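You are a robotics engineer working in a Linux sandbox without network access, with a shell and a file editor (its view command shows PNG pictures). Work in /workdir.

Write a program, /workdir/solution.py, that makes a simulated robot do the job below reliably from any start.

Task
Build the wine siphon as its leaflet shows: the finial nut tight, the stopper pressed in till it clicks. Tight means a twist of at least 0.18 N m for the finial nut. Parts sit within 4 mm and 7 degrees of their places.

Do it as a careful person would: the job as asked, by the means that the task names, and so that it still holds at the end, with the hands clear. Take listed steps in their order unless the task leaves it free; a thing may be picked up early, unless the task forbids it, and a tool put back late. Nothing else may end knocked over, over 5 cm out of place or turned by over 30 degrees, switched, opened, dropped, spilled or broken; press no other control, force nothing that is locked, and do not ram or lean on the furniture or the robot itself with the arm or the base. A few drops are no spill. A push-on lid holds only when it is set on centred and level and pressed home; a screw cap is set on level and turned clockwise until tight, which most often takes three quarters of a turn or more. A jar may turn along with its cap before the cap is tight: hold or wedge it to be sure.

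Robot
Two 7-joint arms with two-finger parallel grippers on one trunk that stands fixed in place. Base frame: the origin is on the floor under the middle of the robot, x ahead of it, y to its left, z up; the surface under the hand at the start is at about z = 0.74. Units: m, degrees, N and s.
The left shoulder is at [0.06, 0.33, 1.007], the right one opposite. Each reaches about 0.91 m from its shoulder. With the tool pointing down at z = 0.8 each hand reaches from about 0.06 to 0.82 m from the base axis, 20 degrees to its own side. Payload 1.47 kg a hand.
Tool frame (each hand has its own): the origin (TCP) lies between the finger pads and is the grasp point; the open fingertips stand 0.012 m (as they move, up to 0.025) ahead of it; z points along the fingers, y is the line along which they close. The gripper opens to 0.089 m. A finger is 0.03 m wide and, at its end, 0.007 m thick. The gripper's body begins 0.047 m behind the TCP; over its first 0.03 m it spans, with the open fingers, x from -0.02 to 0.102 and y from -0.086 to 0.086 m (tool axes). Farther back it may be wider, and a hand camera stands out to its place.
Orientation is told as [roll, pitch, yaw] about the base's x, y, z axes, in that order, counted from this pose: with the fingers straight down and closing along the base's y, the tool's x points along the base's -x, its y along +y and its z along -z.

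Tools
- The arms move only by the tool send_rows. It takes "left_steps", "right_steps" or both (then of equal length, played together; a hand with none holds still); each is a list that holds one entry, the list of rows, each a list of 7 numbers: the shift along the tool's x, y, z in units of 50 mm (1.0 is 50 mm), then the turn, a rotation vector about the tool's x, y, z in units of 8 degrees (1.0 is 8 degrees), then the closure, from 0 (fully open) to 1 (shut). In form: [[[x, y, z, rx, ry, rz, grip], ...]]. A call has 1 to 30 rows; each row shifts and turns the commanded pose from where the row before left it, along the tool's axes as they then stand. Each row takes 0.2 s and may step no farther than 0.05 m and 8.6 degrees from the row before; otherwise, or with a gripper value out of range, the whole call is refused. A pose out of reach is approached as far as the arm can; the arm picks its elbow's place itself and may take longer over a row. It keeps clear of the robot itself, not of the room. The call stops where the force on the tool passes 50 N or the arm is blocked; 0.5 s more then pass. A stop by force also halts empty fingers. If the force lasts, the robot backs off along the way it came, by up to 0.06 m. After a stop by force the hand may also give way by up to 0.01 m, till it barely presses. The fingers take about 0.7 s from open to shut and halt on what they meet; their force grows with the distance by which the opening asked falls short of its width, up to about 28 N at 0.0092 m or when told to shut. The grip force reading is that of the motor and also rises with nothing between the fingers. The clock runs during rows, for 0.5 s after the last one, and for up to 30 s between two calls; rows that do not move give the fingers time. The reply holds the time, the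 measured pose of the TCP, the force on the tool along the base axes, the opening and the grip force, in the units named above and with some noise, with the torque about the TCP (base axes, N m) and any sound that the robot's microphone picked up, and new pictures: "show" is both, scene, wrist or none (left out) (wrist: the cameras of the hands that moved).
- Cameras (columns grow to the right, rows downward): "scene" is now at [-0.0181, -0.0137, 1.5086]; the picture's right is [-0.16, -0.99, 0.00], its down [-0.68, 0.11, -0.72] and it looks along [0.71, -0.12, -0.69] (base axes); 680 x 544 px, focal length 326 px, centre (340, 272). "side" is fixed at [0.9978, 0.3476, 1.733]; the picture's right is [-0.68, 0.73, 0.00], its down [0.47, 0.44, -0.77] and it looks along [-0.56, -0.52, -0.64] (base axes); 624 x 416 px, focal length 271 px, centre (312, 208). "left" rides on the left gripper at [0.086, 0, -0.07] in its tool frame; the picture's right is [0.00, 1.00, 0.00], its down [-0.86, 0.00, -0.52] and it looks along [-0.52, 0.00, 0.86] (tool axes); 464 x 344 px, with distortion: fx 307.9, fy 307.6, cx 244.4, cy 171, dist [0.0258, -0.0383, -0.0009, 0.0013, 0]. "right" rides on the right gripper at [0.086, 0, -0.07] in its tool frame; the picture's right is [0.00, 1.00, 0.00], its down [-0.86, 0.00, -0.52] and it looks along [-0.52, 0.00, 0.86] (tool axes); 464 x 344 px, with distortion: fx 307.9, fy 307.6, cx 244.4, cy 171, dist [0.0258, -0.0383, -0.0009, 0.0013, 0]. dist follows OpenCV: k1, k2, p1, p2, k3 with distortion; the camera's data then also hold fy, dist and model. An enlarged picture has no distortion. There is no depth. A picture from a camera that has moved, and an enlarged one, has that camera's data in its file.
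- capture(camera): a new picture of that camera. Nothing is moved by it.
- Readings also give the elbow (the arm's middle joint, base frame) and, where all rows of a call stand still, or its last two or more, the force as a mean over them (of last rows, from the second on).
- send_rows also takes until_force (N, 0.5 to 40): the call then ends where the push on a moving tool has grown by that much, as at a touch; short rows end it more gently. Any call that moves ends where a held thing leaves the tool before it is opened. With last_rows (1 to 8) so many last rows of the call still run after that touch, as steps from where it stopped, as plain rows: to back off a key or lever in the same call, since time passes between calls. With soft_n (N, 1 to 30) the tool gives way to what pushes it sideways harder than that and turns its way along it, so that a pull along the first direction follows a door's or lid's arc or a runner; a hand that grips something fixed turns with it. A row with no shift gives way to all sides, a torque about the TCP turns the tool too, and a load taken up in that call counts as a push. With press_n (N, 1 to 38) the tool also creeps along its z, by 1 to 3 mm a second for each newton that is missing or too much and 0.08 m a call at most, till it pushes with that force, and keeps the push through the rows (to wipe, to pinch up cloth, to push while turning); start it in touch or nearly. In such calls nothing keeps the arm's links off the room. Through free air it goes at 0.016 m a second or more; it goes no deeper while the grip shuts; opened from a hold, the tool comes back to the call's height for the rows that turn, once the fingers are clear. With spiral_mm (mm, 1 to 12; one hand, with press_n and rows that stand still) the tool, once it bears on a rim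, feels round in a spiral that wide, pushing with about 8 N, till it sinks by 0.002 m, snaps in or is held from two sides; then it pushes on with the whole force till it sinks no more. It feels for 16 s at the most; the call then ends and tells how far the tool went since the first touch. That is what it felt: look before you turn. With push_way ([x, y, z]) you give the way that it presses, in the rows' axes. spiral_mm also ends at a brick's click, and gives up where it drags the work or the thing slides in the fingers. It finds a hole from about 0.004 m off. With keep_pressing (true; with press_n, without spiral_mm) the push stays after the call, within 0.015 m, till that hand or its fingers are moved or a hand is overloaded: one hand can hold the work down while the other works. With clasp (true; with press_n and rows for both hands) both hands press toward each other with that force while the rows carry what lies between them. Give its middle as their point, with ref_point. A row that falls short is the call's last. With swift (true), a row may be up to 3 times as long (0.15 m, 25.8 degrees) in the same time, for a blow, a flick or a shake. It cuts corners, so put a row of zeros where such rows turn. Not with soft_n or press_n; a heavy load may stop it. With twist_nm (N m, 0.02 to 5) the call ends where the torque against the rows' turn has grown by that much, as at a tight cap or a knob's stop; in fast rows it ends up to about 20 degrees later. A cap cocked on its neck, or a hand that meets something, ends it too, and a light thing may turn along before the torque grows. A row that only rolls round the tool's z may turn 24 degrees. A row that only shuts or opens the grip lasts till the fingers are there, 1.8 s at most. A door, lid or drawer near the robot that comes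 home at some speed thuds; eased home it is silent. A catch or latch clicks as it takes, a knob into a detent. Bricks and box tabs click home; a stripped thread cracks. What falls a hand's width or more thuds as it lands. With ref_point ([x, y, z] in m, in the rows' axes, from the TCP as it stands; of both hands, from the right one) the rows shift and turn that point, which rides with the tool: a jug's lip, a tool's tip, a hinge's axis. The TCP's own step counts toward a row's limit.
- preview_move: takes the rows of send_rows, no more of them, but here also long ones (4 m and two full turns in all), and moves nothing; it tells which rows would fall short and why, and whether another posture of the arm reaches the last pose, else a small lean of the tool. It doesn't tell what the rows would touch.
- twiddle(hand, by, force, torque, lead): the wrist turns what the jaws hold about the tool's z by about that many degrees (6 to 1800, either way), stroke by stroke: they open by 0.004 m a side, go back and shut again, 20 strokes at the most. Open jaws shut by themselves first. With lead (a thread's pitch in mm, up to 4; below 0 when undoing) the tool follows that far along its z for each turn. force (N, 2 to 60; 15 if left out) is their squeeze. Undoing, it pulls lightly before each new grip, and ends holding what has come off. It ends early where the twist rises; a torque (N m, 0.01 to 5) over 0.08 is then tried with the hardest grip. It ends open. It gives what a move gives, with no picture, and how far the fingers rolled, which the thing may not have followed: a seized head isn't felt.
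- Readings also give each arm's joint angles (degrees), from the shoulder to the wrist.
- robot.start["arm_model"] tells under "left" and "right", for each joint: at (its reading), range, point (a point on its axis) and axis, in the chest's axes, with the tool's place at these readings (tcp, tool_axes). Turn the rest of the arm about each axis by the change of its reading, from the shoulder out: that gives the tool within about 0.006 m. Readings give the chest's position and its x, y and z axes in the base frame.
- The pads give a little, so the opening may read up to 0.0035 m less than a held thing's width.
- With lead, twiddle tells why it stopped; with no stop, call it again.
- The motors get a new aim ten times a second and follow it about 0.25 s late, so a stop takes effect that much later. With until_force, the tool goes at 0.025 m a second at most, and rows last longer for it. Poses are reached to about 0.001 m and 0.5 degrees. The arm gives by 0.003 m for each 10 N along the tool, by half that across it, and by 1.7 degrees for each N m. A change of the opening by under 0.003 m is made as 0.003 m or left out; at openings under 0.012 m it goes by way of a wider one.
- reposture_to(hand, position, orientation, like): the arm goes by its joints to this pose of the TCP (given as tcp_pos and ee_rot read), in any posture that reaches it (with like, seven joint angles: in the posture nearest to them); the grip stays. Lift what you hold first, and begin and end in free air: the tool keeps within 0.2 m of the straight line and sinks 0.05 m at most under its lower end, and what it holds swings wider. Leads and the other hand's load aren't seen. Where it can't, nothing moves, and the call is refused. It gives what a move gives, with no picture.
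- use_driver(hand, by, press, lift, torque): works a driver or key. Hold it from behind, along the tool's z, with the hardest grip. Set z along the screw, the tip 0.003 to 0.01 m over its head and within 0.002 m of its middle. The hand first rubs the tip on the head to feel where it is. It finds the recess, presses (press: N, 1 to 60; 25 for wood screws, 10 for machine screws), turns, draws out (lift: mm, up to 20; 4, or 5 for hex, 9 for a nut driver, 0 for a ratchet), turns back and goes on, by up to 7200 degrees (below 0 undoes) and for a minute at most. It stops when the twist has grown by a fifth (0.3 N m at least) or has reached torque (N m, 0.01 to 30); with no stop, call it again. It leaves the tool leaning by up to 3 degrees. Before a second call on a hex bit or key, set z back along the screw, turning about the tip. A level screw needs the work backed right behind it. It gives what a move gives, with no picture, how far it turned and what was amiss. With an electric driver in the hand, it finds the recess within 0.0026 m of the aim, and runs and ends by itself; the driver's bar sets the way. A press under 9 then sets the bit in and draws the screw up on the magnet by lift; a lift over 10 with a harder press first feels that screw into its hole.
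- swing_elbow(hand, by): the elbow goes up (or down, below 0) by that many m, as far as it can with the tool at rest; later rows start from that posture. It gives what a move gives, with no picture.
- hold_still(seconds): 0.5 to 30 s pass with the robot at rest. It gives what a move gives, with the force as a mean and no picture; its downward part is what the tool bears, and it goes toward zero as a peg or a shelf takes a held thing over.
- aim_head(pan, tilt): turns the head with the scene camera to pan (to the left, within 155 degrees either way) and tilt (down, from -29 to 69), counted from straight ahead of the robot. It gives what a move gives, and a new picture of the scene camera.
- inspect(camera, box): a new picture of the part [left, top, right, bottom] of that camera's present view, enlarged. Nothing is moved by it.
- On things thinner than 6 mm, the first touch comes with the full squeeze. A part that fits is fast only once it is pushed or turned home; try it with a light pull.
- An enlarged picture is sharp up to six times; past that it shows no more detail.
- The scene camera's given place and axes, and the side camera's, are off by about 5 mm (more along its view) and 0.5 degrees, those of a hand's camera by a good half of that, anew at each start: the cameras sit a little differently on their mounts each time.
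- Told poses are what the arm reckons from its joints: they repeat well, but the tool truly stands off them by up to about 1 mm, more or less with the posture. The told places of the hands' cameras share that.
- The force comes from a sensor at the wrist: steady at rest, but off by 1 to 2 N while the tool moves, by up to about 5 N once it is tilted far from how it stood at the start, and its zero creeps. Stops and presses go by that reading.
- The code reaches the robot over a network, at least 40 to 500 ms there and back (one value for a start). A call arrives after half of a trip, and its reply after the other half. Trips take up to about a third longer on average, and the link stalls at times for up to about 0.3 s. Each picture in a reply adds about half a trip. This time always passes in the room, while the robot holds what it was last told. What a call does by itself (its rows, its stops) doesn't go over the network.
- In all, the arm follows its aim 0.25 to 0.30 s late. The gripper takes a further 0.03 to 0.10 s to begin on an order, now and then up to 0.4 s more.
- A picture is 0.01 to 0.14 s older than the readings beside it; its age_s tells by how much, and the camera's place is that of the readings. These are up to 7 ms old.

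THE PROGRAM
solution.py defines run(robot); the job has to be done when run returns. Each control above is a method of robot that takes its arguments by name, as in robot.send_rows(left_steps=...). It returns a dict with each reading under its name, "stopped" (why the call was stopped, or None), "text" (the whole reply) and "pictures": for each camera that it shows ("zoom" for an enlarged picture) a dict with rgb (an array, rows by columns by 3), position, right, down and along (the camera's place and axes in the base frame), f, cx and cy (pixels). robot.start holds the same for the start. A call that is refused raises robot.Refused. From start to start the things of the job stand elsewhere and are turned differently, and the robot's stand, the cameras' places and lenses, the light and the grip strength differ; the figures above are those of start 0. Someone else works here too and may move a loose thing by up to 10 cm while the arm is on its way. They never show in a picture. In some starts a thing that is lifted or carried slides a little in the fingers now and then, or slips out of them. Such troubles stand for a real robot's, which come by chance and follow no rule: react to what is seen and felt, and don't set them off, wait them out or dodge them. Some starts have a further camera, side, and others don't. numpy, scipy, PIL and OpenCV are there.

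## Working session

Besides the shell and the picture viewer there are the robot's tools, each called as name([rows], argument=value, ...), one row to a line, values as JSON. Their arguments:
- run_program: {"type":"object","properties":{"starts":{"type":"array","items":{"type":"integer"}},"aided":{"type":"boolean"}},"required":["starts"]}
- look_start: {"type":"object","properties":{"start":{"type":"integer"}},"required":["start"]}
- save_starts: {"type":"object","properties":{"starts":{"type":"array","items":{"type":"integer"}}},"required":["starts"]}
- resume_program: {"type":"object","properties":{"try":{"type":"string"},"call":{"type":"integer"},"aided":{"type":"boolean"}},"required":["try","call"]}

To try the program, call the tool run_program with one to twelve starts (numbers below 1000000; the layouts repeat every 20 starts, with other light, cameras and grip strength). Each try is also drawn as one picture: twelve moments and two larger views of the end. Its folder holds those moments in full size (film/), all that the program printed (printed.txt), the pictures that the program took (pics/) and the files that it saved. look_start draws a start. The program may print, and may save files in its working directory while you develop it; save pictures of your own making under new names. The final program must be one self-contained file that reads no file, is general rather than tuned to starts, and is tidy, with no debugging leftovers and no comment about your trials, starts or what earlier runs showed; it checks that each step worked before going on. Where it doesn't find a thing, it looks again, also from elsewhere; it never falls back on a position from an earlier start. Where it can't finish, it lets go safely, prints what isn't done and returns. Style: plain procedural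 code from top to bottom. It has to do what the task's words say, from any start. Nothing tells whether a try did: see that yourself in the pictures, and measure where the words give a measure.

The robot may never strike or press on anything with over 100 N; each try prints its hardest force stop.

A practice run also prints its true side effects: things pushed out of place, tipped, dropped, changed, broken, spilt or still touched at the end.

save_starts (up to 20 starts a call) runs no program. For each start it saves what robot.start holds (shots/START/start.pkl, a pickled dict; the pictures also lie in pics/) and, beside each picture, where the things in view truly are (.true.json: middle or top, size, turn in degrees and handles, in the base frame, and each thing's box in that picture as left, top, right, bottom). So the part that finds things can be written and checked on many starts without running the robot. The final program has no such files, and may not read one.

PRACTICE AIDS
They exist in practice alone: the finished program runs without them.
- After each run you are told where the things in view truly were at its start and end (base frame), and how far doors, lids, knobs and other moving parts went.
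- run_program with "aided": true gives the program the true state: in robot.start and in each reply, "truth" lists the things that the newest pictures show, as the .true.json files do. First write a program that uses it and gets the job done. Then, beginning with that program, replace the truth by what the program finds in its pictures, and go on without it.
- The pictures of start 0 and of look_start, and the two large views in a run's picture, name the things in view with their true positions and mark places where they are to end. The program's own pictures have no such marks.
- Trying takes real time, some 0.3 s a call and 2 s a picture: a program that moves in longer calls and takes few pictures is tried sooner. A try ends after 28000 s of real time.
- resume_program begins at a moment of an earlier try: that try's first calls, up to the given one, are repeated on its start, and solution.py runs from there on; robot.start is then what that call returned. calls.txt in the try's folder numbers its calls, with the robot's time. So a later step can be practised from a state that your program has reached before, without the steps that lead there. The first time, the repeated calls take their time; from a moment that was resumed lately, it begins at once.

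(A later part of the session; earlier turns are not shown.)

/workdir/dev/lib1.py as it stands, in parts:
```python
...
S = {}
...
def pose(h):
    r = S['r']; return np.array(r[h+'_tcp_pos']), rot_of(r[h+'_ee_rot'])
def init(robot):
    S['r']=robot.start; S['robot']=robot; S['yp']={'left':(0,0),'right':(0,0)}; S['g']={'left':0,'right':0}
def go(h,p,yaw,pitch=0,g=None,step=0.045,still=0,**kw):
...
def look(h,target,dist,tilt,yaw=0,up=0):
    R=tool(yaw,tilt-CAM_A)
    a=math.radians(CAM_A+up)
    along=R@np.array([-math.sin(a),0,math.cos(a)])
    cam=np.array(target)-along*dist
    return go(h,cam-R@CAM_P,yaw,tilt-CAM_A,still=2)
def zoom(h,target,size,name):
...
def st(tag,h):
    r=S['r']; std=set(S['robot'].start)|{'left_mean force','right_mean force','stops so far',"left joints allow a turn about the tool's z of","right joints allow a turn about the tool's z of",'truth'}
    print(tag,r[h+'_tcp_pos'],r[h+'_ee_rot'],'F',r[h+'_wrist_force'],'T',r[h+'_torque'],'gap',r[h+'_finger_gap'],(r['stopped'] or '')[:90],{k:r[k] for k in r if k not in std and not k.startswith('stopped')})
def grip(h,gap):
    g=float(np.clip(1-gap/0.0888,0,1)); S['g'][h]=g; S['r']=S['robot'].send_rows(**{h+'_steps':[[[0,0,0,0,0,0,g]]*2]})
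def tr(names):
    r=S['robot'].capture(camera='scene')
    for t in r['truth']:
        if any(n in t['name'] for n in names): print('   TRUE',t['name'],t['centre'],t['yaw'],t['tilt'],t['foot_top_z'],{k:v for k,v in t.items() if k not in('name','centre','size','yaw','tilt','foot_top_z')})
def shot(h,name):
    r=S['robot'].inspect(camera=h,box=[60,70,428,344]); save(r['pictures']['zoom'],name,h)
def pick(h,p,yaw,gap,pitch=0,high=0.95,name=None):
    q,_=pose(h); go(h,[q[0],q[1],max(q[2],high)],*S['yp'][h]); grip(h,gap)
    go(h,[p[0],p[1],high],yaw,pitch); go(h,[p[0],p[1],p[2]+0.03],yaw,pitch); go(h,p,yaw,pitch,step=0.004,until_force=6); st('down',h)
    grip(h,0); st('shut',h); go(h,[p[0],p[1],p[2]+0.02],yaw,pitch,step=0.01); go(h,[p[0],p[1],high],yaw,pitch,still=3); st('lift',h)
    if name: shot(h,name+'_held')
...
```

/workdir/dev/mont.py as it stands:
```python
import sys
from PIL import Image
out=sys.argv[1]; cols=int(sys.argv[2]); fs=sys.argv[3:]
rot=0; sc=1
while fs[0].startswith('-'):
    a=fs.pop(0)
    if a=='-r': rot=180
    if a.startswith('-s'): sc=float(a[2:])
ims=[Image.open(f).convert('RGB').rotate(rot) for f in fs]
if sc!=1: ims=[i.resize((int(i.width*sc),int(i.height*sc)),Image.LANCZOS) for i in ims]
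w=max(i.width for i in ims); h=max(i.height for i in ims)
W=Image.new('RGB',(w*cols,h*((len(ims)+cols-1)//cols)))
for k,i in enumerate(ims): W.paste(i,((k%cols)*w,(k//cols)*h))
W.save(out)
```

View /tmp/m.png

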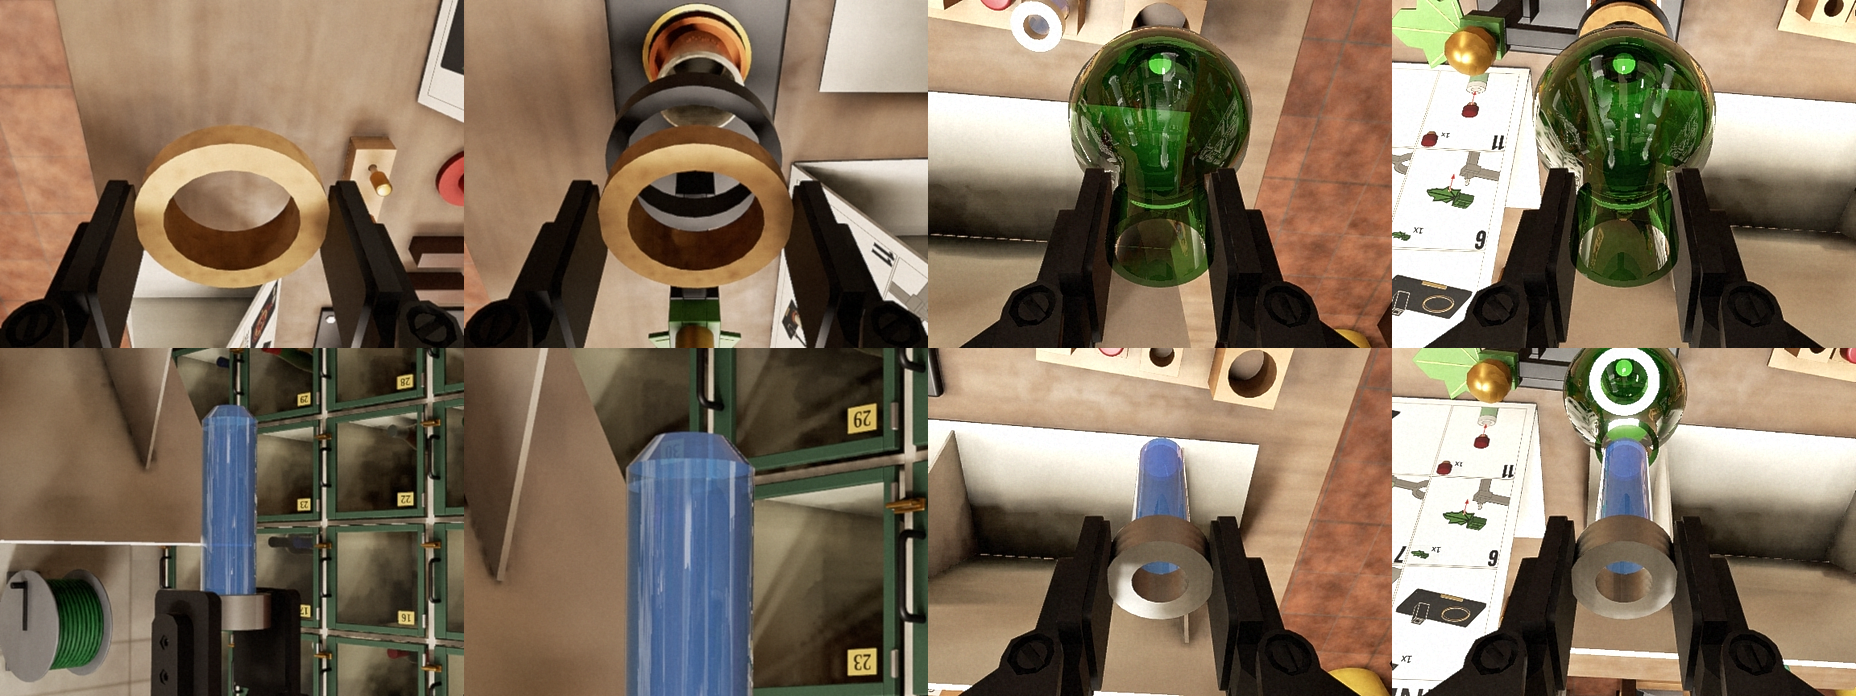

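View /workdir/start0/pics/000_scene.png

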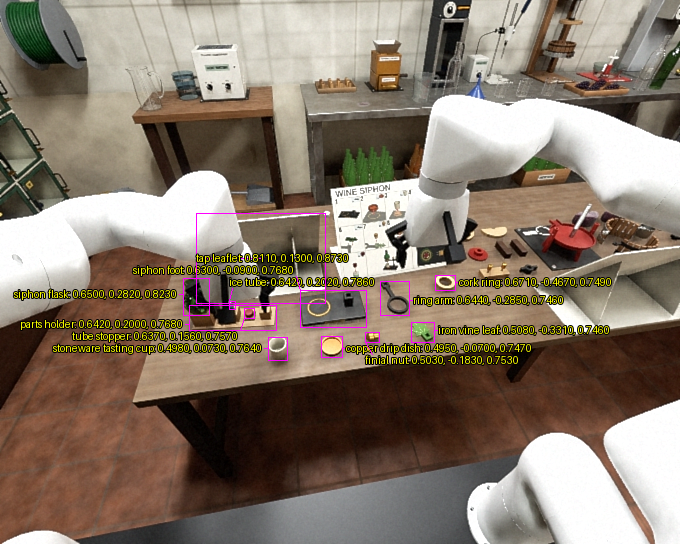

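```bash
cd /workdir; cp dev/lib1.py solution.py; cat >> solution.py <<'EOF'
def run(robot):
    init(robot)
    print(robot.start.keys())
    S['r']=robot.hold_still(seconds=0.5)
    h='left'; S['yp'][h]=(5,0); S['g'][h]=0.49
    F=np.array([0.5290,-0.0888,0]); spot=np.array([0.42,0.08,1.0])
    go(h,[0.513,0.177,0.95],95)
    look(h,[0.513,0.177,0.76],0.17,35,95); zoom(h,[0.513,0.177,0.76],0.12,'hold0')
    pick(h,[0.513,0.177,0.757+0.0253],95,0.04,name='stopper',high=0.95)
    zoom(h,[0.513,0.177,0.76],0.2,'hold1')
    go(h,[0.45,0.15,1.05],5)
    go(h,spot+[0,0,0.03],5,still=2); zoom('right',spot,0.06,'stopper_side')
    go(h,[0.5,0.05,1.07],5)
    q=F+[0,0.04,0.995+0.003+0.0253]
    go(h,q+[0,0,0.035],5,still=2); shot(h,'stopper_hover')
    go(h,q-[0,0,0.004],5,step=0.002,until_force=3); print(q); st('touch',h); tr(['flask','tube','arm','foot'])
    for f in (4,4,4,4,4,4):
        go(h,pose(h)[0]-[0,0,0.004],5,step=0.001,until_force=f); st('press',h); print(S['r']['text'].split('\n')[-3:])
        tr(['flask','tube','arm','foot'])
        if 'click' in S['r']['text']: break
    print(S['r']['text'])
    shot(h,'stopper_in')
    grip(h,0.045); go(h,pose(h)[0]+[0,0,0.04],5); shot(h,'stopper_done'); tr(['flask','tube','arm','foot'])
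EOF
```

```text
(no output)
```

resume_program(try="009_start2", call=200, aided=true)

```text
start 2: the program ran to its end; ended at 574 s after 39 calls; force stops 0; side effects: none; picture: runs/010_start2/film.png
truly, at the start (base frame, m): copper drip dish middle [0.354, 0.126, 0.747], turned 99.0 degrees; stoneware tasting cup middle [0.424, 0.245, 0.764], turned 48.0 degrees; square iron post middle [0.51, 0.129, 0.813], turned -95.0 degrees; ring arm middle [0.403, -0.231, 0.746], turned 96.0 degrees; iron vine leaf middle [0.389, -0.059, 0.746], turned 163.0 degrees; cork ring middle [0.454, -0.498, 0.749], turned 151.0 degrees; siphon flask middle [0.524, 0.303, 0.823], turned 85.0 degrees; ice tube middle [0.517, 0.223, 0.786], turned 85.0 degrees; finial nut middle [0.508, -0.378, 0.753], turned -90.0 degrees; tube stopper middle [0.514, 0.176, 0.757], turned 85.0 degrees; parts holder middle [0.517, 0.221, 0.768], turned -95.0 degrees; siphon foot middle [0.53, -0.09, 0.768], turned -90.0 degrees; tap leaflet middle [0.711, 0.13, 0.873], turned 90.0 degrees; siphon leaflet middle [0.707, -0.348, 0.873], turned -88.0 degrees
truly, at the end (base frame, m): copper drip dish middle [0.53, -0.05, 0.763], turned 98.0 degrees; stoneware tasting cup middle [0.531, -0.05, 0.784], turned 47.0 degrees; square iron post middle [0.529, -0.14, 0.824], turned -91.0 degrees; ring arm middle [0.53, -0.084, 0.863], turned -91.0 degrees; iron vine leaf middle [0.528, -0.164, 0.876], turned -91.0 degrees; cork ring middle [0.529, -0.05, 0.87], turned 152.0 degrees; siphon flask middle [0.529, -0.05, 0.906], turned 86.0 degrees; ice tube middle [0.529, -0.051, 0.954], turned 85.0 degrees; finial nut middle [0.529, -0.139, 0.899], turned -86.0 degrees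; tube stopper middle [0.53, -0.05, 1.0], turned -4.0 degrees; siphon foot middle [0.529, -0.09, 0.768], turned -91.0 degrees; tap leaflet middle [0.711, 0.13, 0.873], turned 90.0 degrees; siphon leaflet middle [0.707, -0.348, 0.873], turned -88.0 degrees; parts holder middle [0.516, 0.221, 0.768], turned -95.0 degrees
 [0.912, 0.995] {}
   TRUE tube stopper [0.529, -0.05, 0.999] -4.0 0 [0.987, 1.012] {}
   TRUE siphon foot [0.529, -0.09, 0.768] -91.0 0 [0.74, 0.796] {}
SHORT left [ 0.5296 -0.0495  1.0207] [ 0.5298 -0.0496  1.0248] 0.1 stopped in row 5 (left hand): the force on the tool changed by as much as was asked; the commanded pose now lies on the row's line, as far along as the tool got [43.1, 26.5, -5.9, 72.2, 2.6, 81.4, -137.6]
press [0.5298, -0.0496, 1.0248] [0.0, -0.1, 4.9] F [-0.2, 0.6, 1.0] T [-0.08, -0.03, -0.01] gap 0.0252 stopped in row 5 (left hand): the force on the tool changed by as much as was asked; the c {}
['chest axes: [[1.0, 0.0, 0.0], [0.0, 1.0, 0.0], [0.0, 0.0, 1.0]]', 'head pan, tilt: [-7.6, 57.3]', "stopped in row 5 (left hand): the force on the tool changed by as much as was asked; the commanded pose now lies on the row's line, as far along as the tool got"]
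   TRUE ring arm [0.53, -0.084, 0.863] -91.0 1 [0.856, 0.87] {}
   TRUE siphon flask [0.529, -0.05, 0.906] 86.0 1 [0.828, 0.983] {}
   TRUE ice tube [0.53, -0.051, 0.954] 85.0 1 [0.912, 0.995] {}
   TRUE tube stopper [0.53, -0.05, 1.0] -4.0 0 [0.987, 1.012] {}
   TRUE siphon foot [0.529, -0.09, 0.768] -91.0 0 [0.74, 0.796] {}
time: 570.3
left_tcp_pos: [0.5298, -0.0496, 1.0248]
left_ee_rot: [0.0, -0.1, 4.9]
left_wrist_force: [-0.2, 0.6, 1.0]
left_torque: [-0.08, -0.03, -0.01]
left_finger_gap: 0.0252
left_gripper_force: 28.1
left_joint angles: [43.1, 26.5, -5.9, 72.2, 2.6, 81.4, -137.6]
left_elbow: [0.193, 0.212, 1.2459]
right_tcp_pos: [0.2842, -0.0569, 1.045]
right_ee_rot: [0.1, -56.6, 44.9]
right_wrist_force: [1.1, 1.2, -0.8]
right_torque: [-0.02, 0.02, -0.01]
right_finger_gap: 0.07
right_gripper_force: 0.1
right_joint angles: [49.5, -63.4, -0.7, 176.5, -20.1, 11.0, -158.4]
right_elbow: [-0.0949, -0.512, 1.1851]
left joints allow a turn about the tool's z of: [40.0, -330.0]
chest position: [0.0001, 0.0001, 1.0069]
chest axes: [[1.0, 0.0, 0.0], [0.0, 1.0, 0.0], [0.0, 0.0, 1.0]]
head pan, tilt: [-7.6, 57.3]
stopped in row 5 (left hand): the force on the tool changed by as much as was asked; the commanded pose now lies on the row's line, as far along as the tool got
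   TRUE ring arm [0.53, -0.084, 0.863] -91.0 1 [0.856, 0.87] {}
   TRUE siphon flask [0.529, -0.05, 0.906] 86.0 1 [0.828, 0.983] {}
   TRUE ice tube [0.529, -0.051, 0.954] 85.0 1 [0.912, 0.995] {}
   TRUE tube stopper [0.53, -0.05, 1.0] -4.0 1 [0.987, 1.012] {}
   TRUE siphon foot [0.529, -0.09, 0.768] -91.0 0 [0.74, 0.796] {}
```

```bash
cd /workdir; R=runs/010_start2; python3 dev/mont.py /tmp/m.png 4 $R/hold0.png $R/stopper_held.png $R/hold1.png $R/stopper_side.png $R/stopper_hover.png $R/stopper_in.png $R/stopper_done.png; cut -c1-250 $R/printed.txt | grep -v "^\[.chest" | head -60; cat $R/calls.txt | tail -42
```

```text
dict_keys(['stopped', 'text', 'time', 'left_tcp_pos', 'left_ee_rot', 'left_wrist_force', 'left_torque', 'left_finger_gap', 'left_gripper_force', 'left_joint angles', 'left_elbow', 'right_tcp_pos', 'right_ee_rot', 'right_wrist_force', 'right_torque', 
hold0 [137, 61, 354, 278] 1.61 times (348, 464, 3) [35.0, 14.1, -14.8, 123.0, 0.1, 44.9, -64.8]
down [0.5127, 0.1766, 0.7829] [0.2, 0.0, 95.1] F [0.0, 0.6, 0.1] T [-0.09, -0.01, -0.01] gap 0.0395  {}
shut [0.5127, 0.1765, 0.7829] [0.2, 0.0, 94.6] F [-0.1, 0.5, -0.1] T [-0.08, -0.05, -0.01] gap 0.0252  {}
lift [0.514, 0.1771, 0.9499] [0.2, 0.0, 95.1] F [0.0, 0.5, -0.1] T [-0.07, -0.01, -0.01] gap 0.0252  {}
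hold1 [132, 0, 357, 213] 1.64 times (348, 464, 3) [30.9, 2.9, -12.5, 116.4, 0.8, 60.9, -66.9]
stopper_side [214, 139, 275, 201] 5.61 times (348, 464, 3) [49.5, -63.5, -0.7, 176.6, -20.1, 11.1, -158.4]
SHORT left [ 0.529  -0.0488  1.0193] [ 0.5294 -0.0494  1.0247] 0.4 stopped in row 20 (left hand): the force on the tool changed by as much as was asked; the commanded pose now lies on the row's line, as far along as the tool got [43.7, 26.3, -6.5, 72
[ 0.529  -0.0488  1.0233]
touch [0.5294, -0.0494, 1.0247] [0.0, -0.3, 5.2] F [0.0, 0.9, 0.6] T [-0.14, 0.0, -0.01] gap 0.0252 stopped in row 20 (left hand): the force on the tool changed by as much as was asked; the  {}
   TRUE ring arm [0.529, -0.084, 0.863] -91.0 1 [0.856, 0.87] {}
   TRUE siphon flask [0.528, -0.05, 0.906] 86.0 1 [0.828, 0.983] {}
   TRUE ice tube [0.529, -0.05, 0.954] 85.0 1 [0.912, 0.995] {}
   TRUE tube stopper [0.53, -0.05, 1.0] -4.0 0 [0.987, 1.012] {}
   TRUE siphon foot [0.529, -0.09, 0.768] -91.0 0 [0.74, 0.796] {}
SHORT left [ 0.5294 -0.0494  1.0207] [ 0.5287 -0.0494  1.0248] 0.4 stopped in row 5 (left hand): the force on the tool changed by as much as was asked; the commanded pose now lies on the row's line, as far along as the tool got [43.4, 26.7, -6.3, 71.
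press [0.5287, -0.0494, 1.0248] [0.1, 0.3, 4.7] F [0.1, 0.7, 1.1] T [-0.12, 0.02, -0.02] gap 0.0252 stopped in row 5 (left hand): the force on the tool changed by as much as was asked; the c {}
   TRUE ring arm [0.529, -0.084, 0.863] -91.0 1 [0.856, 0.87] {}
   TRUE siphon flask [0.528, -0.05, 0.906] 86.0 1 [0.828, 0.983] {}
   TRUE ice tube [0.529, -0.05, 0.954] 85.0 1 [0.912, 0.995] {}
   TRUE tube stopper [0.529, -0.05, 1.0] -5.0 0 [0.987, 1.012] {}
   TRUE siphon foot [0.529, -0.09, 0.768] -91.0 0 [0.74, 0.796] {}
SHORT left [ 0.5287 -0.0494  1.0208] [ 0.5296 -0.0495  1.0248] 0.2 stopped in row 5 (left hand): the force on the tool changed by as much as was asked; the commanded pose now lies on the row's line, as far along as the tool got [43.3, 26.6, -6.3, 72.
press [0.5296, -0.0495, 1.0248] [-0.1, 0.1, 5.2] F [0.0, 0.9, 1.0] T [-0.13, 0.01, -0.01] gap 0.0252 stopped in row 5 (left hand): the force on the tool changed by as much as was asked; the c {}
   TRUE ring arm [0.53, -0.084, 0.863] -91.0 1 [0.856, 0.87] {}
   TRUE siphon flask [0.529, -0.05, 0.906] 86.0 1 [0.828, 0.983] {}
   TRUE ice tube [0.529, -0.051, 0.954] 85.0 1 [0.912, 0.995] {}
   TRUE tube stopper [0.529, -0.05, 1.0] -4.0 0 [0.987, 1.012] {}
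   TRUE siphon foot [0.529, -0.09, 0.768] -91.0 0 [0.74, 0.796] {}
SHORT left [ 0.5296 -0.0495  1.0208] [ 0.5295 -0.0495  1.0248] 0.4 stopped in row 5 (left hand): the force on the tool changed by as much as was asked; the commanded pose now lies on the row's line, as far along as the tool got [43.3, 26.3, -6.2, 72.
press [0.5295, -0.0495, 1.0248] [-0.3, -0.1, 5.2] F [0.0, 0.8, 1.0] T [-0.11, 0.0, -0.01] gap 0.0252 stopped in row 5 (left hand): the force on the tool changed by as much as was asked; the c {}
   TRUE ring arm [0.53, -0.084, 0.863] -91.0 1 [0.856, 0.87] {}
   TRUE siphon flask [0.529, -0.05, 0.906] 86.0 1 [0.828, 0.983] {}
   TRUE ice tube [0.529, -0.051, 0.954] 85.0 1 [0.912, 0.995] {}
   TRUE tube stopper [0.529, -0.05, 1.0] -4.0 0 [0.987, 1.012] {}
   TRUE siphon foot [0.529, -0.09, 0.768] -91.0 0 [0.74, 0.796] {}
SHORT left [ 0.5295 -0.0495  1.0208] [ 0.5294 -0.0495  1.0248] 0.4 stopped in row 5 (left hand): the force on the tool changed by as much as was asked; the commanded pose now lies on the row's line, as far along as the tool got [43.3, 26.6, -6.0, 72.
press [0.5294, -0.0495, 1.0248] [0.2, -0.1, 4.7] F [-0.3, 0.6, 1.3] T [-0.11, -0.04, 0.0] gap 0.0252 stopped in row 5 (left hand): the force on the tool changed by as much as was asked; the c {}
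   TRUE ring arm [0.53, -0.084, 0.863] -91.0 1 [0.856, 0.87] {}
   TRUE siphon flask [0.528, -0.05, 0.906] 86.0 1 [0.828, 0.983] {}
   TRUE ice tube [0.529, -0.051, 0.954] 85.0 1 [0.912, 0.995] {}
   TRUE tube stopper [0.529, -0.05, 1.0] -5.0 0 [0.987, 1.012] {}
   TRUE siphon foot [0.529, -0.09, 0.768] -91.0 0 [0.74, 0.796] {}
SHORT left [ 0.5294 -0.0495  1.0208] [ 0.5296 -0.0495  1.0247] 0.2 stopped in row 5 (left hand): the force on the tool changed by as much as was asked; the commanded pose now lies on the row's line, as far along as the tool got [43.2, 26.8, -5.9, 71.
press [0.5296, -0.0495, 1.0247] [0.2, 0.1, 4.9] F [-0.1, 0.6, 1.3] T [-0.11, -0.01, 0.0] gap 0.0252 stopped in row 5 (left hand): the force on the tool changed by as much as was asked; the c {}
   TRUE ring arm [0.53, -0.084, 0.863] -91.0 1 [0.856, 0.87] {}
   TRUE siphon flask [0.528, -0.05, 0.906] 86.0 1 [0.828, 0.983] {}
   TRUE ice tube [0.529, -0.051, 0.954] 85.0 1 [0.912, 0.995] {}
   TRUE tube stopper [0.529, -0.05, 0.999] -4.0 0 [0.987, 1.012] {}
   TRUE siphon foot [0.529, -0.09, 0.768] -91.0 0 [0.74, 0.796] {}
SHORT left [ 0.5296 -0.0495  1.0207] [ 0.5298 -0.0496  1.0248] 0.1 stopped in row 5 (left hand): the force on the tool changed by as much as was asked; the commanded pose now lies on the row's line, as far along as the tool got [43.1, 26.5, -5.9, 72.
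press [0.5298, -0.0496, 1.0248] [0.0, -0.1, 4.9] F [-0.2, 0.6, 1.0] T [-0.08, -0.03, -0.01] gap 0.0252 stopped in row 5 (left hand): the force on the tool changed by as much as was asked; the c {}
   TRUE ring arm [0.53, -0.084, 0.863] -91.0 1 [0.856, 0.87] {}
   TRUE siphon flask [0.529, -0.05, 0.906] 86.0 1 [0.828, 0.983] {}
   TRUE ice tube [0.53, -0.051, 0.954] 85.0 1 [0.912, 0.995] {}
   TRUE tube stopper [0.53, -0.05, 1.0] -4.0 0 [0.987, 1.012] {}
   TRUE siphon foot [0.529, -0.09, 0.768] -91.0 0 [0.74, 0.796] {}
time: 570.3
left_tcp_pos: [0.5298, -0.0496, 1.0248]
left_ee_rot: [0.0, -0.1, 4.9]
198 524.4 s send_rows
199 525.6 s send_rows
200 525.7 s capture
201 527.0 s hold_still
202 530.1 s send_rows
203 531.8 s send_rows
204 531.9 s inspect
205 533.4 s send_rows
206 534.7 s send_rows
207 535.7 s send_rows
208 537.1 s send_rows
209 539.4 s send_rows
210 540.7 s send_rows
211 541.8 s send_rows
212 543.9 s send_rows
213 544.0 s inspect
214 544.4 s inspect
215 547.9 s send_rows
216 549.3 s send_rows
217 549.5 s inspect
218 551.0 s send_rows
219 552.7 s send_rows
220 552.9 s inspect
221 557.9 s send_rows
222 558.0 s capture
223 559.8 s send_rows
224 559.9 s capture
225 561.9 s send_rows
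226 562.0 s capture
227 564.0 s send_rows
228 564.1 s capture
229 566.0 s send_rows
230 566.2 s capture
231 568.2 s send_rows
232 568.4 s capture
233 570.3 s send_rows
234 570.5 s capture
235 570.7 s inspect
236 572.2 s send_rows
237 573.1 s send_rows
238 573.2 s inspect
239 573.6 s capture
```

View /tmp/m.png

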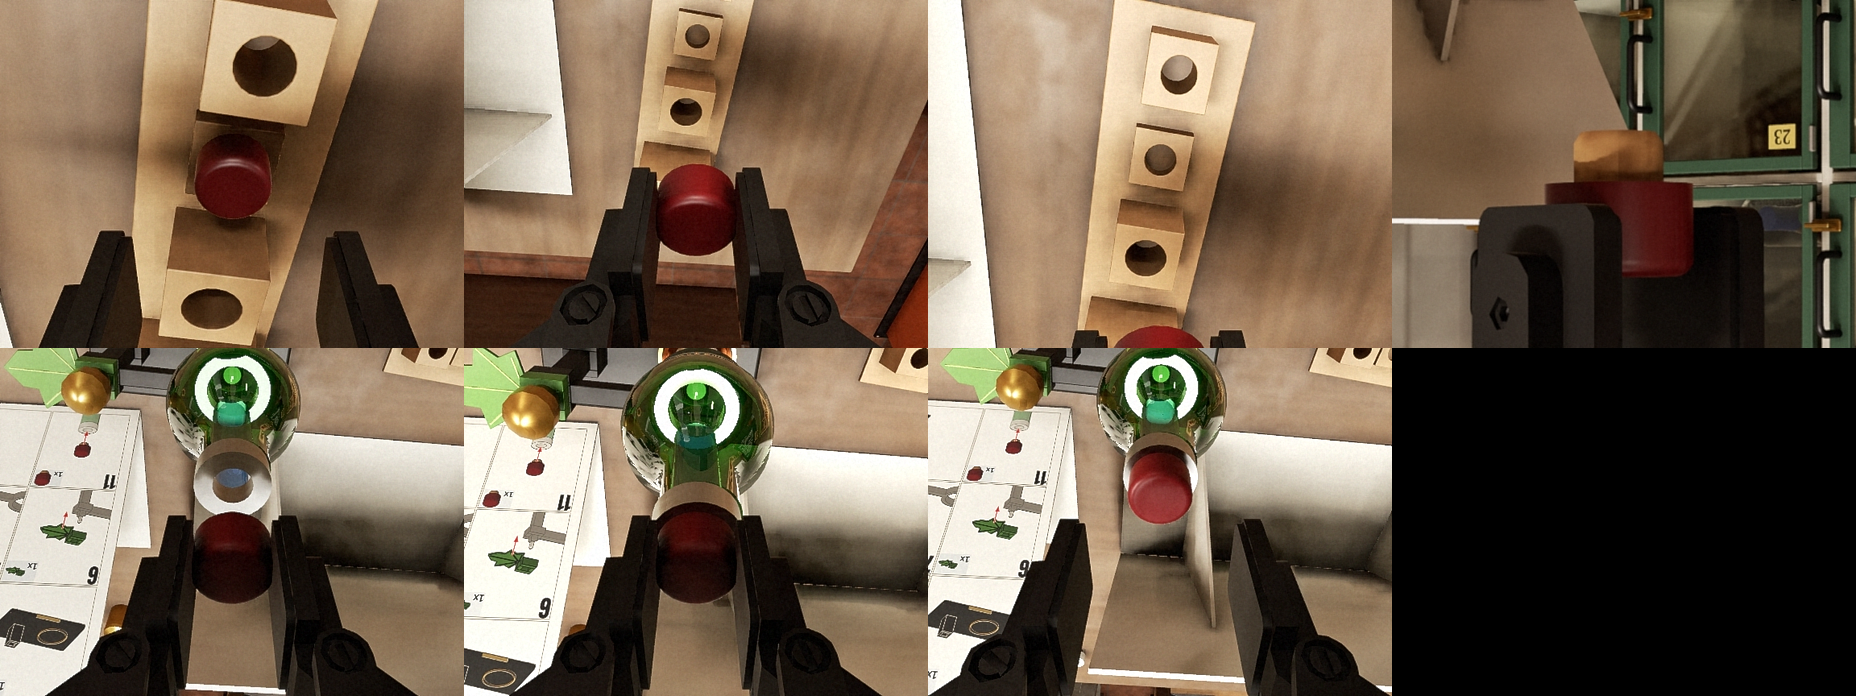

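```bash
cd /workdir; cp dev/lib1.py solution.py; cat >> solution.py <<'EOF'
def run(robot):
    init(robot)
    S['r']=robot.hold_still(seconds=0.5)
    h='left'; S['yp'][h]=(5,0); S['g'][h]=1
    for f in (6,9,12,15,18,22,26,30):
        S['r']=robot.send_rows(left_steps=[[[0,0,0,0,0,0,1]]*8],press_n=f); st('press%d'%f,h)
        tr(['flask','tube','arm','foot'])
        if 'click' in S['r']['text']: break
    print(S['r']['text']); print({k:v for k,v in S['r'].items() if k not in('text','truth','pictures')})
    shot(h,'stopper_in')
    grip(h,0.045); go(h,pose(h)[0]+[0,0,0.04],5); shot(h,'stopper_done'); tr(['flask','tube','arm','foot'])
EOF
```

```text
(no output)
```

resume_program(try="010_start2", call=234, aided=true)

```text
start 2: the program ran to its end; ended at 596 s after 22 calls; force stops 0; side effects: none; picture: runs/011_start2/film.png
truly, at the start (base frame, m): copper drip dish middle [0.354, 0.126, 0.747], turned 99.0 degrees; stoneware tasting cup middle [0.424, 0.245, 0.764], turned 48.0 degrees; square iron post middle [0.51, 0.129, 0.813], turned -95.0 degrees; ring arm middle [0.403, -0.231, 0.746], turned 96.0 degrees; iron vine leaf middle [0.389, -0.059, 0.746], turned 163.0 degrees; cork ring middle [0.454, -0.498, 0.749], turned 151.0 degrees; siphon flask middle [0.524, 0.303, 0.823], turned 85.0 degrees; ice tube middle [0.517, 0.223, 0.786], turned 85.0 degrees; finial nut middle [0.508, -0.378, 0.753], turned -90.0 degrees; tube stopper middle [0.514, 0.176, 0.757], turned 85.0 degrees; parts holder middle [0.517, 0.221, 0.768], turned -95.0 degrees; siphon foot middle [0.53, -0.09, 0.768], turned -90.0 degrees; tap leaflet middle [0.711, 0.13, 0.873], turned 90.0 degrees; siphon leaflet middle [0.707, -0.348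, 0.873], turned -88.0 degrees
truly, at the end (base frame, m): copper drip dish middle [0.53, -0.05, 0.763], turned 98.0 degrees; stoneware tasting cup middle [0.531, -0.05, 0.784], turned 47.0 degrees; square iron post middle [0.529, -0.14, 0.824], turned -91.0 degrees; ring arm middle [0.53, -0.084, 0.863], turned -91.0 degrees; iron vine leaf middle [0.529, -0.165, 0.876], turned -91.0 degrees; cork ring middle [0.531, -0.051, 0.87], turned 151.0 degrees; siphon flask middle [0.531, -0.051, 0.906], turned 85.0 degrees; ice tube middle [0.533, -0.051, 0.954], turned 85.0 degrees; finial nut middle [0.53, -0.139, 0.899], turned -86.0 degrees; tube stopper middle [0.533, -0.051, 0.998], turned -4.0 degrees; siphon foot middle [0.529, -0.09, 0.768], turned -91.0 degrees; tap leaflet middle [0.711, 0.13, 0.873], turned 90.0 degrees; parts holder middle [0.516, 0.221, 0.768], turned -95.0 degrees; siphon leaflet middle [0.707, -0.348, 0.873], turned -88.0 degrees
RUE ice tube [0.533, -0.051, 0.953] 85.0 1 [0.911, 0.994] {}
   TRUE tube stopper [0.533, -0.05, 0.997] -4.0 1 [0.984, 1.01] {}
   TRUE siphon foot [0.529, -0.09, 0.768] -91.0 0 [0.74, 0.796] {}
time: 591.7
left_tcp_pos: [0.5327, -0.0493, 1.0219]
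left_ee_rot: [-1.1, -1.3, 5.1]
left_wrist_force: [-1.1, 3.7, 29.9]
left_mean force: [-0.94, 3.6, 29.13]
left_torque: [0.03, 0.0, -0.02]
left_finger_gap: 0.0252
left_gripper_force: 28.0
left_joint angles: [42.8, 25.3, -5.5, 74.9, 2.3, 78.2, -137.5]
left_elbow: [0.1899, 0.217, 1.249]
right_tcp_pos: [0.2835, -0.0568, 1.0451]
right_ee_rot: [0.1, -56.6, 44.9]
right_wrist_force: [1.2, 1.2, -0.7]
right_mean force: [1.12, 1.12, -0.81]
right_torque: [-0.04, 0.04, 0.01]
right_finger_gap: 0.07
right_gripper_force: 0.1
right_joint angles: [49.5, -63.5, -0.7, 176.5, -20.1, 11.0, -158.4]
right_elbow: [-0.0949, -0.512, 1.1851]
left joints allow a turn about the tool's z of: [40.0, -330.0]
chest position: [-0.0004, 0.0002, 1.0069]
chest axes: [[1.0, 0.0, 0.0006], [0.0, 1.0, -0.0001], [-0.0006, 0.0001, 1.0]]
head pan, tilt: [-7.6, 57.3]
{'stopped': None, 'time': 591.7, 'left_tcp_pos': [0.5327, -0.0493, 1.0219], 'left_ee_rot': [-1.1, -1.3, 5.1], 'left_wrist_force': [-1.1, 3.7, 29.9], 'left_mean force': [-0.94, 3.6, 29.13], 'left_torque': [0.03, 0.0, -0.02], 'left_finger_gap': 0.0252, 'left_gripper_force': 28.0, 'left_joint angles': [42.8, 25.3, -5.5, 74.9, 2.3, 78.2, -137.5], 'left_elbow': [0.1899, 0.217, 1.249], 'right_tcp_pos': [0.2835, -0.0568, 1.0451], 'right_ee_rot': [0.1, -56.6, 44.9], 'right_wrist_force': [1.2, 1.2, -0.7], 'right_mean force': [1.12, 1.12, -0.81], 'right_torque': [-0.04, 0.04, 0.01], 'right_finger_gap': 0.07, 'right_gripper_force': 0.1, 'right_joint angles': [49.5, -63.5, -0.7, 176.5, -20.1, 11.0, -158.4], 'right_elbow': [-0.0949, -0.512, 1.1851], "left joints allow a turn about the tool's z of": [40.0, -330.0], 'chest position': [-0.0004, 0.0002, 1.0069], 'chest axes': [[1.0, 0.0, 0.0006], [0.0, 1.0, -0.0001], [-0.0006, 0.0001, 1.0]], 'head pan, tilt': [-7.6, 57.3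]}
SHORT left [ 0.5332 -0.0495  1.0629] [ 0.5298 -0.0501  1.0373] 1.9 None [42.0, 29.2, -4.8, 65.6, 2.6, 87.1, -137.3]
   TRUE ring arm [0.53, -0.084, 0.863] -91.0 1 [0.856, 0.87] {}
   TRUE siphon flask [0.531, -0.051, 0.906] 85.0 1 [0.828, 0.984] {}
   TRUE ice tube [0.533, -0.051, 0.954] 85.0 1 [0.912, 0.995] {}
   TRUE tube stopper [0.533, -0.051, 0.998] -4.0 1 [0.986, 1.011] {}
   TRUE siphon foot [0.529, -0.09, 0.768] -91.0 0 [0.74, 0.796] {}
```

```bash
cd /workdir; R=runs/011_start2; cut -c1-250 $R/printed.txt | head -52; python3 dev/mont.py /tmp/m.png 2 $R/stopper_in.png $R/stopper_done.png; ls $R/film
```

```text
press6 [0.5295, -0.0497, 1.0245] [-0.2, -0.3, 4.9] F [0.1, 0.9, 5.2] T [-0.05, 0.01, -0.02] gap 0.0252  {}
   TRUE ring arm [0.53, -0.084, 0.863] -91.0 1 [0.856, 0.87] {}
   TRUE siphon flask [0.529, -0.05, 0.905] 86.0 1 [0.828, 0.983] {}
   TRUE ice tube [0.529, -0.051, 0.953] 85.0 1 [0.912, 0.995] {}
   TRUE tube stopper [0.529, -0.05, 0.999] -4.0 0 [0.987, 1.012] {}
   TRUE siphon foot [0.529, -0.09, 0.768] -91.0 0 [0.74, 0.796] {}
press9 [0.5299, -0.0498, 1.0242] [-0.3, -0.4, 4.9] F [-0.2, 1.3, 9.0] T [-0.05, 0.07, -0.01] gap 0.0252  {}
   TRUE ring arm [0.53, -0.083, 0.863] -91.0 1 [0.856, 0.87] {}
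   TRUE siphon flask [0.529, -0.05, 0.905] 86.0 1 [0.828, 0.983] {}
   TRUE ice tube [0.53, -0.051, 0.953] 85.0 1 [0.912, 0.995] {}
   TRUE tube stopper [0.53, -0.05, 0.999] -4.0 1 [0.986, 1.012] {}
   TRUE siphon foot [0.529, -0.09, 0.768] -91.0 0 [0.74, 0.796] {}
press12 [0.5296, -0.0497, 1.024] [-0.4, -0.5, 5.0] F [0.0, 1.5, 11.5] T [-0.05, 0.06, -0.01] gap 0.0252  {}
   TRUE ring arm [0.53, -0.083, 0.863] -91.0 1 [0.856, 0.87] {}
   TRUE siphon flask [0.529, -0.05, 0.905] 86.0 1 [0.828, 0.983] {}
   TRUE ice tube [0.53, -0.051, 0.953] 85.0 1 [0.912, 0.994] {}
   TRUE tube stopper [0.53, -0.05, 0.999] -4.0 1 [0.986, 1.012] {}
   TRUE siphon foot [0.529, -0.09, 0.768] -91.0 0 [0.74, 0.796] {}
press15 [0.5302, -0.0497, 1.0239] [-0.5, -0.6, 5.0] F [-0.1, 1.7, 14.0] T [-0.05, 0.08, -0.01] gap 0.0252  {}
   TRUE ring arm [0.53, -0.083, 0.863] -91.0 1 [0.855, 0.87] {}
   TRUE siphon flask [0.529, -0.05, 0.905] 86.0 1 [0.827, 0.983] {}
   TRUE ice tube [0.53, -0.051, 0.953] 85.0 1 [0.912, 0.994] {}
   TRUE tube stopper [0.53, -0.05, 0.999] -4.0 1 [0.986, 1.011] {}
   TRUE siphon foot [0.529, -0.09, 0.768] -91.0 0 [0.74, 0.796] {}
press18 [0.5307, -0.0494, 1.0237] [-0.6, -0.9, 5.0] F [-0.2, 2.2, 17.5] T [-0.03, 0.04, -0.01] gap 0.0252  {}
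   TRUE ring arm [0.53, -0.083, 0.863] -91.0 1 [0.855, 0.87] {}
   TRUE siphon flask [0.53, -0.05, 0.905] 86.0 1 [0.827, 0.983] {}
   TRUE ice tube [0.531, -0.051, 0.953] 85.0 1 [0.912, 0.994] {}
   TRUE tube stopper [0.531, -0.05, 0.998] -4.0 1 [0.986, 1.011] {}
   TRUE siphon foot [0.529, -0.09, 0.768] -91.0 0 [0.74, 0.796] {}
press22 [0.5313, -0.0494, 1.0223] [-0.8, -1.1, 5.0] F [-0.5, 3.0, 22.1] T [-0.02, 0.0, -0.01] gap 0.0252  {'heard': 'snap'}
   TRUE ring arm [0.53, -0.083, 0.863] -91.0 1 [0.855, 0.87] {}
   TRUE siphon flask [0.53, -0.05, 0.905] 85.0 1 [0.827, 0.983] {}
   TRUE ice tube [0.531, -0.051, 0.953] 85.0 1 [0.911, 0.994] {}
   TRUE tube stopper [0.532, -0.05, 0.997] -4.0 1 [0.985, 1.01] {}
   TRUE siphon foot [0.529, -0.09, 0.768] -91.0 0 [0.74, 0.796] {}
press26 [0.532, -0.0492, 1.0223] [-1.0, -1.2, 5.1] F [-0.6, 3.2, 25.5] T [0.03, 0.02, -0.02] gap 0.0252  {}
   TRUE ring arm [0.53, -0.083, 0.863] -91.0 1 [0.855, 0.87] {}
   TRUE siphon flask [0.531, -0.051, 0.905] 85.0 1 [0.826, 0.983] {}
   TRUE ice tube [0.532, -0.051, 0.953] 85.0 1 [0.911, 0.994] {}
   TRUE tube stopper [0.533, -0.05, 0.997] -4.0 1 [0.984, 1.01] {}
   TRUE siphon foot [0.529, -0.09, 0.768] -91.0 0 [0.74, 0.796] {}
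press30 [0.5327, -0.0493, 1.0219] [-1.1, -1.3, 5.1] F [-1.1, 3.7, 29.9] T [0.03, 0.0, -0.02] gap 0.0252  {}
   TRUE ring arm [0.531, -0.083, 0.863] -91.0 2 [0.855, 0.871] {}
   TRUE siphon flask [0.531, -0.051, 0.905] 85.0 1 [0.826, 0.983] {}
   TRUE ice tube [0.533, -0.051, 0.953] 85.0 1 [0.911, 0.994] {}
   TRUE tube stopper [0.533, -0.05, 0.997] -4.0 1 [0.984, 1.01] {}
   TRUE siphon foot [0.529, -0.09, 0.768] -91.0 0 [0.74, 0.796] {}
time: 591.7
left_tcp_pos: [0.5327, -0.0493, 1.0219]
left_ee_rot: [-1.1, -1.3, 5.1]
left_wrist_force: [-1.1, 3.7, 29.9]
00_526s.png
01_558s.png
02_570s.png
03_574s.png
04_577s.png
05_579s.png
06_584s.png
07_587s.png
08_589s.png
09_592s.png
10_596s.png
11_596s.png
```

View /workdir/runs/011_start2/film.png

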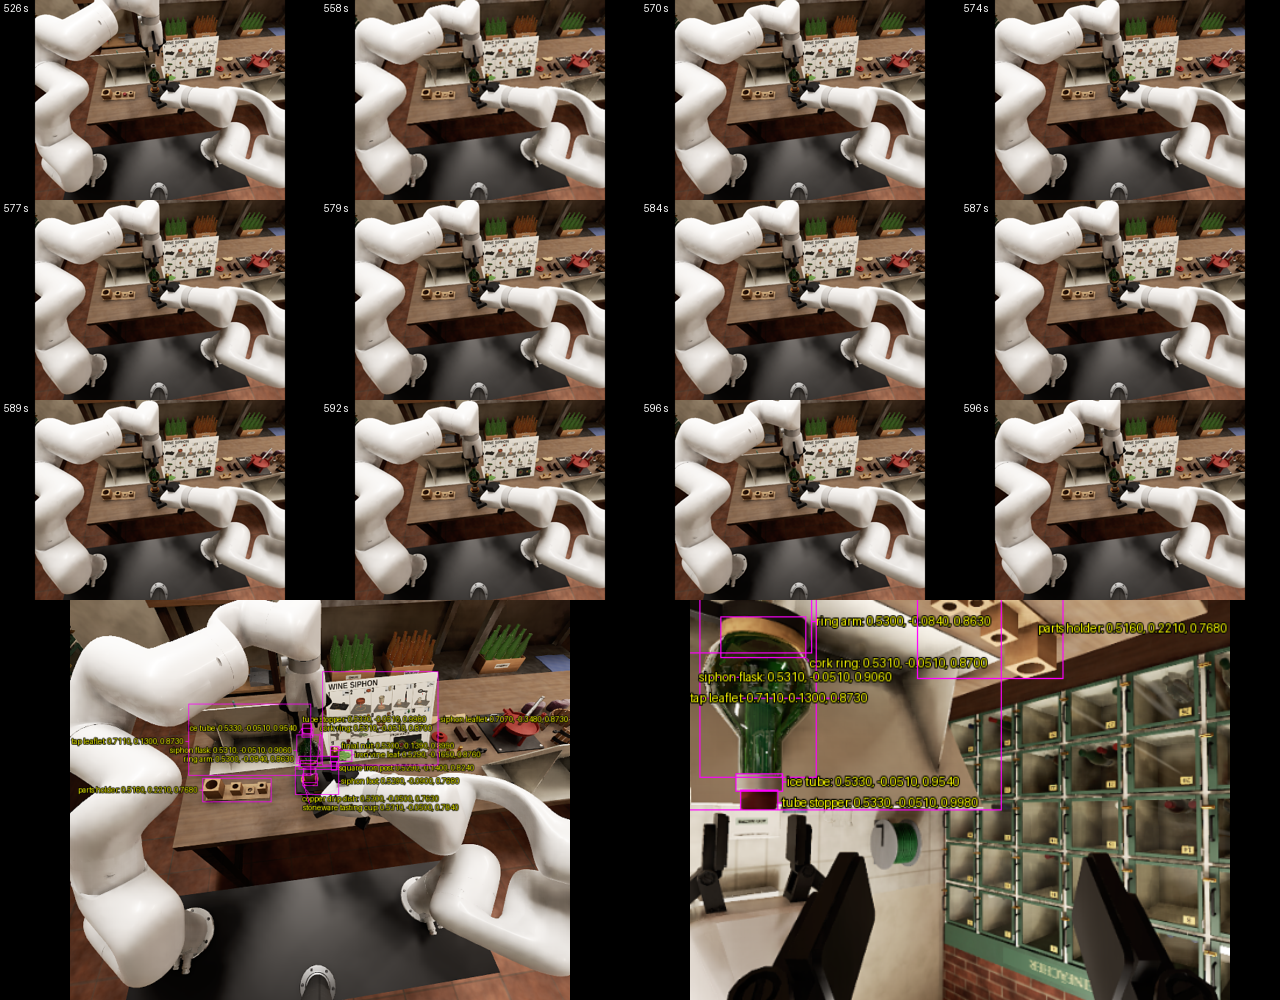

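```bash
cd /workdir; python3 dev/mont.py /tmp/m.png 5 -s0.8 $(for i in $(seq 0 19); do ls shots/$i/pics/*right.png; done); cat runs/008_start2/printed.txt | cut -c1-420 | tail -22; ls runs/004_start2/*.png | xargs -n1 basename | tr '\n' ' '
```

```text
   TRUE iron vine leaf [0.528, -0.164, 0.876] -91.0 4 [0.868, 0.885] {}
   TRUE finial nut [0.528, -0.139, 0.902] -150.0 1 [0.884, 0.92] {}
   TRUE siphon foot [0.529, -0.09, 0.768] -91.0 0 [0.74, 0.796] {}
tw [0.5267, -0.1391, 0.922] [0.2, 1.0, 89.7] F [0.4, 0.7, -0.4] T [-0.1, 0.06, 0.02] gap 0.0409  {'fingers rolled': 720.0, 'strokes': 5}
, tilt: [-7.6, 57.3]
fingers rolled: 720.0
strokes: 5
   TRUE square iron post [0.528, -0.14, 0.824] -91.0 1 [0.756, 0.891] {}
   TRUE ring arm [0.529, -0.084, 0.861] -91.0 3 [0.851, 0.871] {}
   TRUE iron vine leaf [0.528, -0.164, 0.878] -91.0 3 [0.869, 0.886] {}
   TRUE finial nut [0.528, -0.139, 0.9] -149.0 1 [0.882, 0.918] {}
   TRUE siphon foot [0.529, -0.09, 0.768] -91.0 0 [0.74, 0.796] {}
tw [0.5282, -0.1396, 0.9217] [0.8, -0.9, -148.9] F [0.1, 0.8, -0.4] T [-0.12, 0.02, 0.0] gap 0.0409 the twist at the wrist rose to the torque asked for {'fingers rolled': 273.0, 'strokes': 4}
, tilt: [-7.6, 57.3]
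fingers rolled: 273.0
strokes: 4
stopped: the twist at the wrist rose to the torque asked for
   TRUE square iron post [0.528, -0.14, 0.824] -89.0 0 [0.756, 0.891] {}
   TRUE ring arm [0.528, -0.085, 0.864] -90.0 0 [0.857, 0.87] {}
   TRUE iron vine leaf [0.529, -0.165, 0.876] -90.0 0 [0.87, 0.882] {}
   TRUE finial nut [0.528, -0.14, 0.899] -85.0 0 [0.882, 0.917] {}
   TRUE siphon foot [0.529, -0.09, 0.768] -91.0 0 [0.74, 0.796] {}
Lfoot0.png Lfoot1.png Lfoot2.png Lfoot3.png Lfoot4.png Lfoot5.png Lfoot6.png Lfoot7.png Lring0.png Lring1.png Lring2.png Lring3.png Lring4.png Lring5.png Lring6.png Lring7.png Lsock0.png Lsock1.png Lsock2.png Lsock3.png Lsock4.png Lsock5.png Lsock6.png Lsock7.png arm_0.png arm_1.png arm_2.png arm_3.png cup_0.png cup_1.png cup_2.png dish_0.png dish_1.png dish_2.png film.png flask_0.png flask_1.png flask_2.png foot0.png foot1.png foot2.png foot3.png foot4.png foot5.png foot6.png foot7.png foot8.png foot9.png holder_0.png holder_1.png holder_2.png leaf_0.png leaf_1.png leaf_2.png leaf_3.png nut_0.png nut_1.png nut_2.png nut_3.png post_0.png post_1.png post_2.png ptop_0.png ptop_1.png ptop_2.png ring0.png ring1.png ring2.png ring3.png ring4.png ring5.png ring6.png ring7.png ring8.png ring9.png ring_0.png ring_1.png ring_2.png ring_3.png sock0.png sock1.png sock2.png sock3.png sock4.png sock5.png sock6.png sock7.png sock8.png sock9.png stopper_0.png stopper_1.png stopper_2.png tube_0.png tube_1.png tube_2.png 
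```

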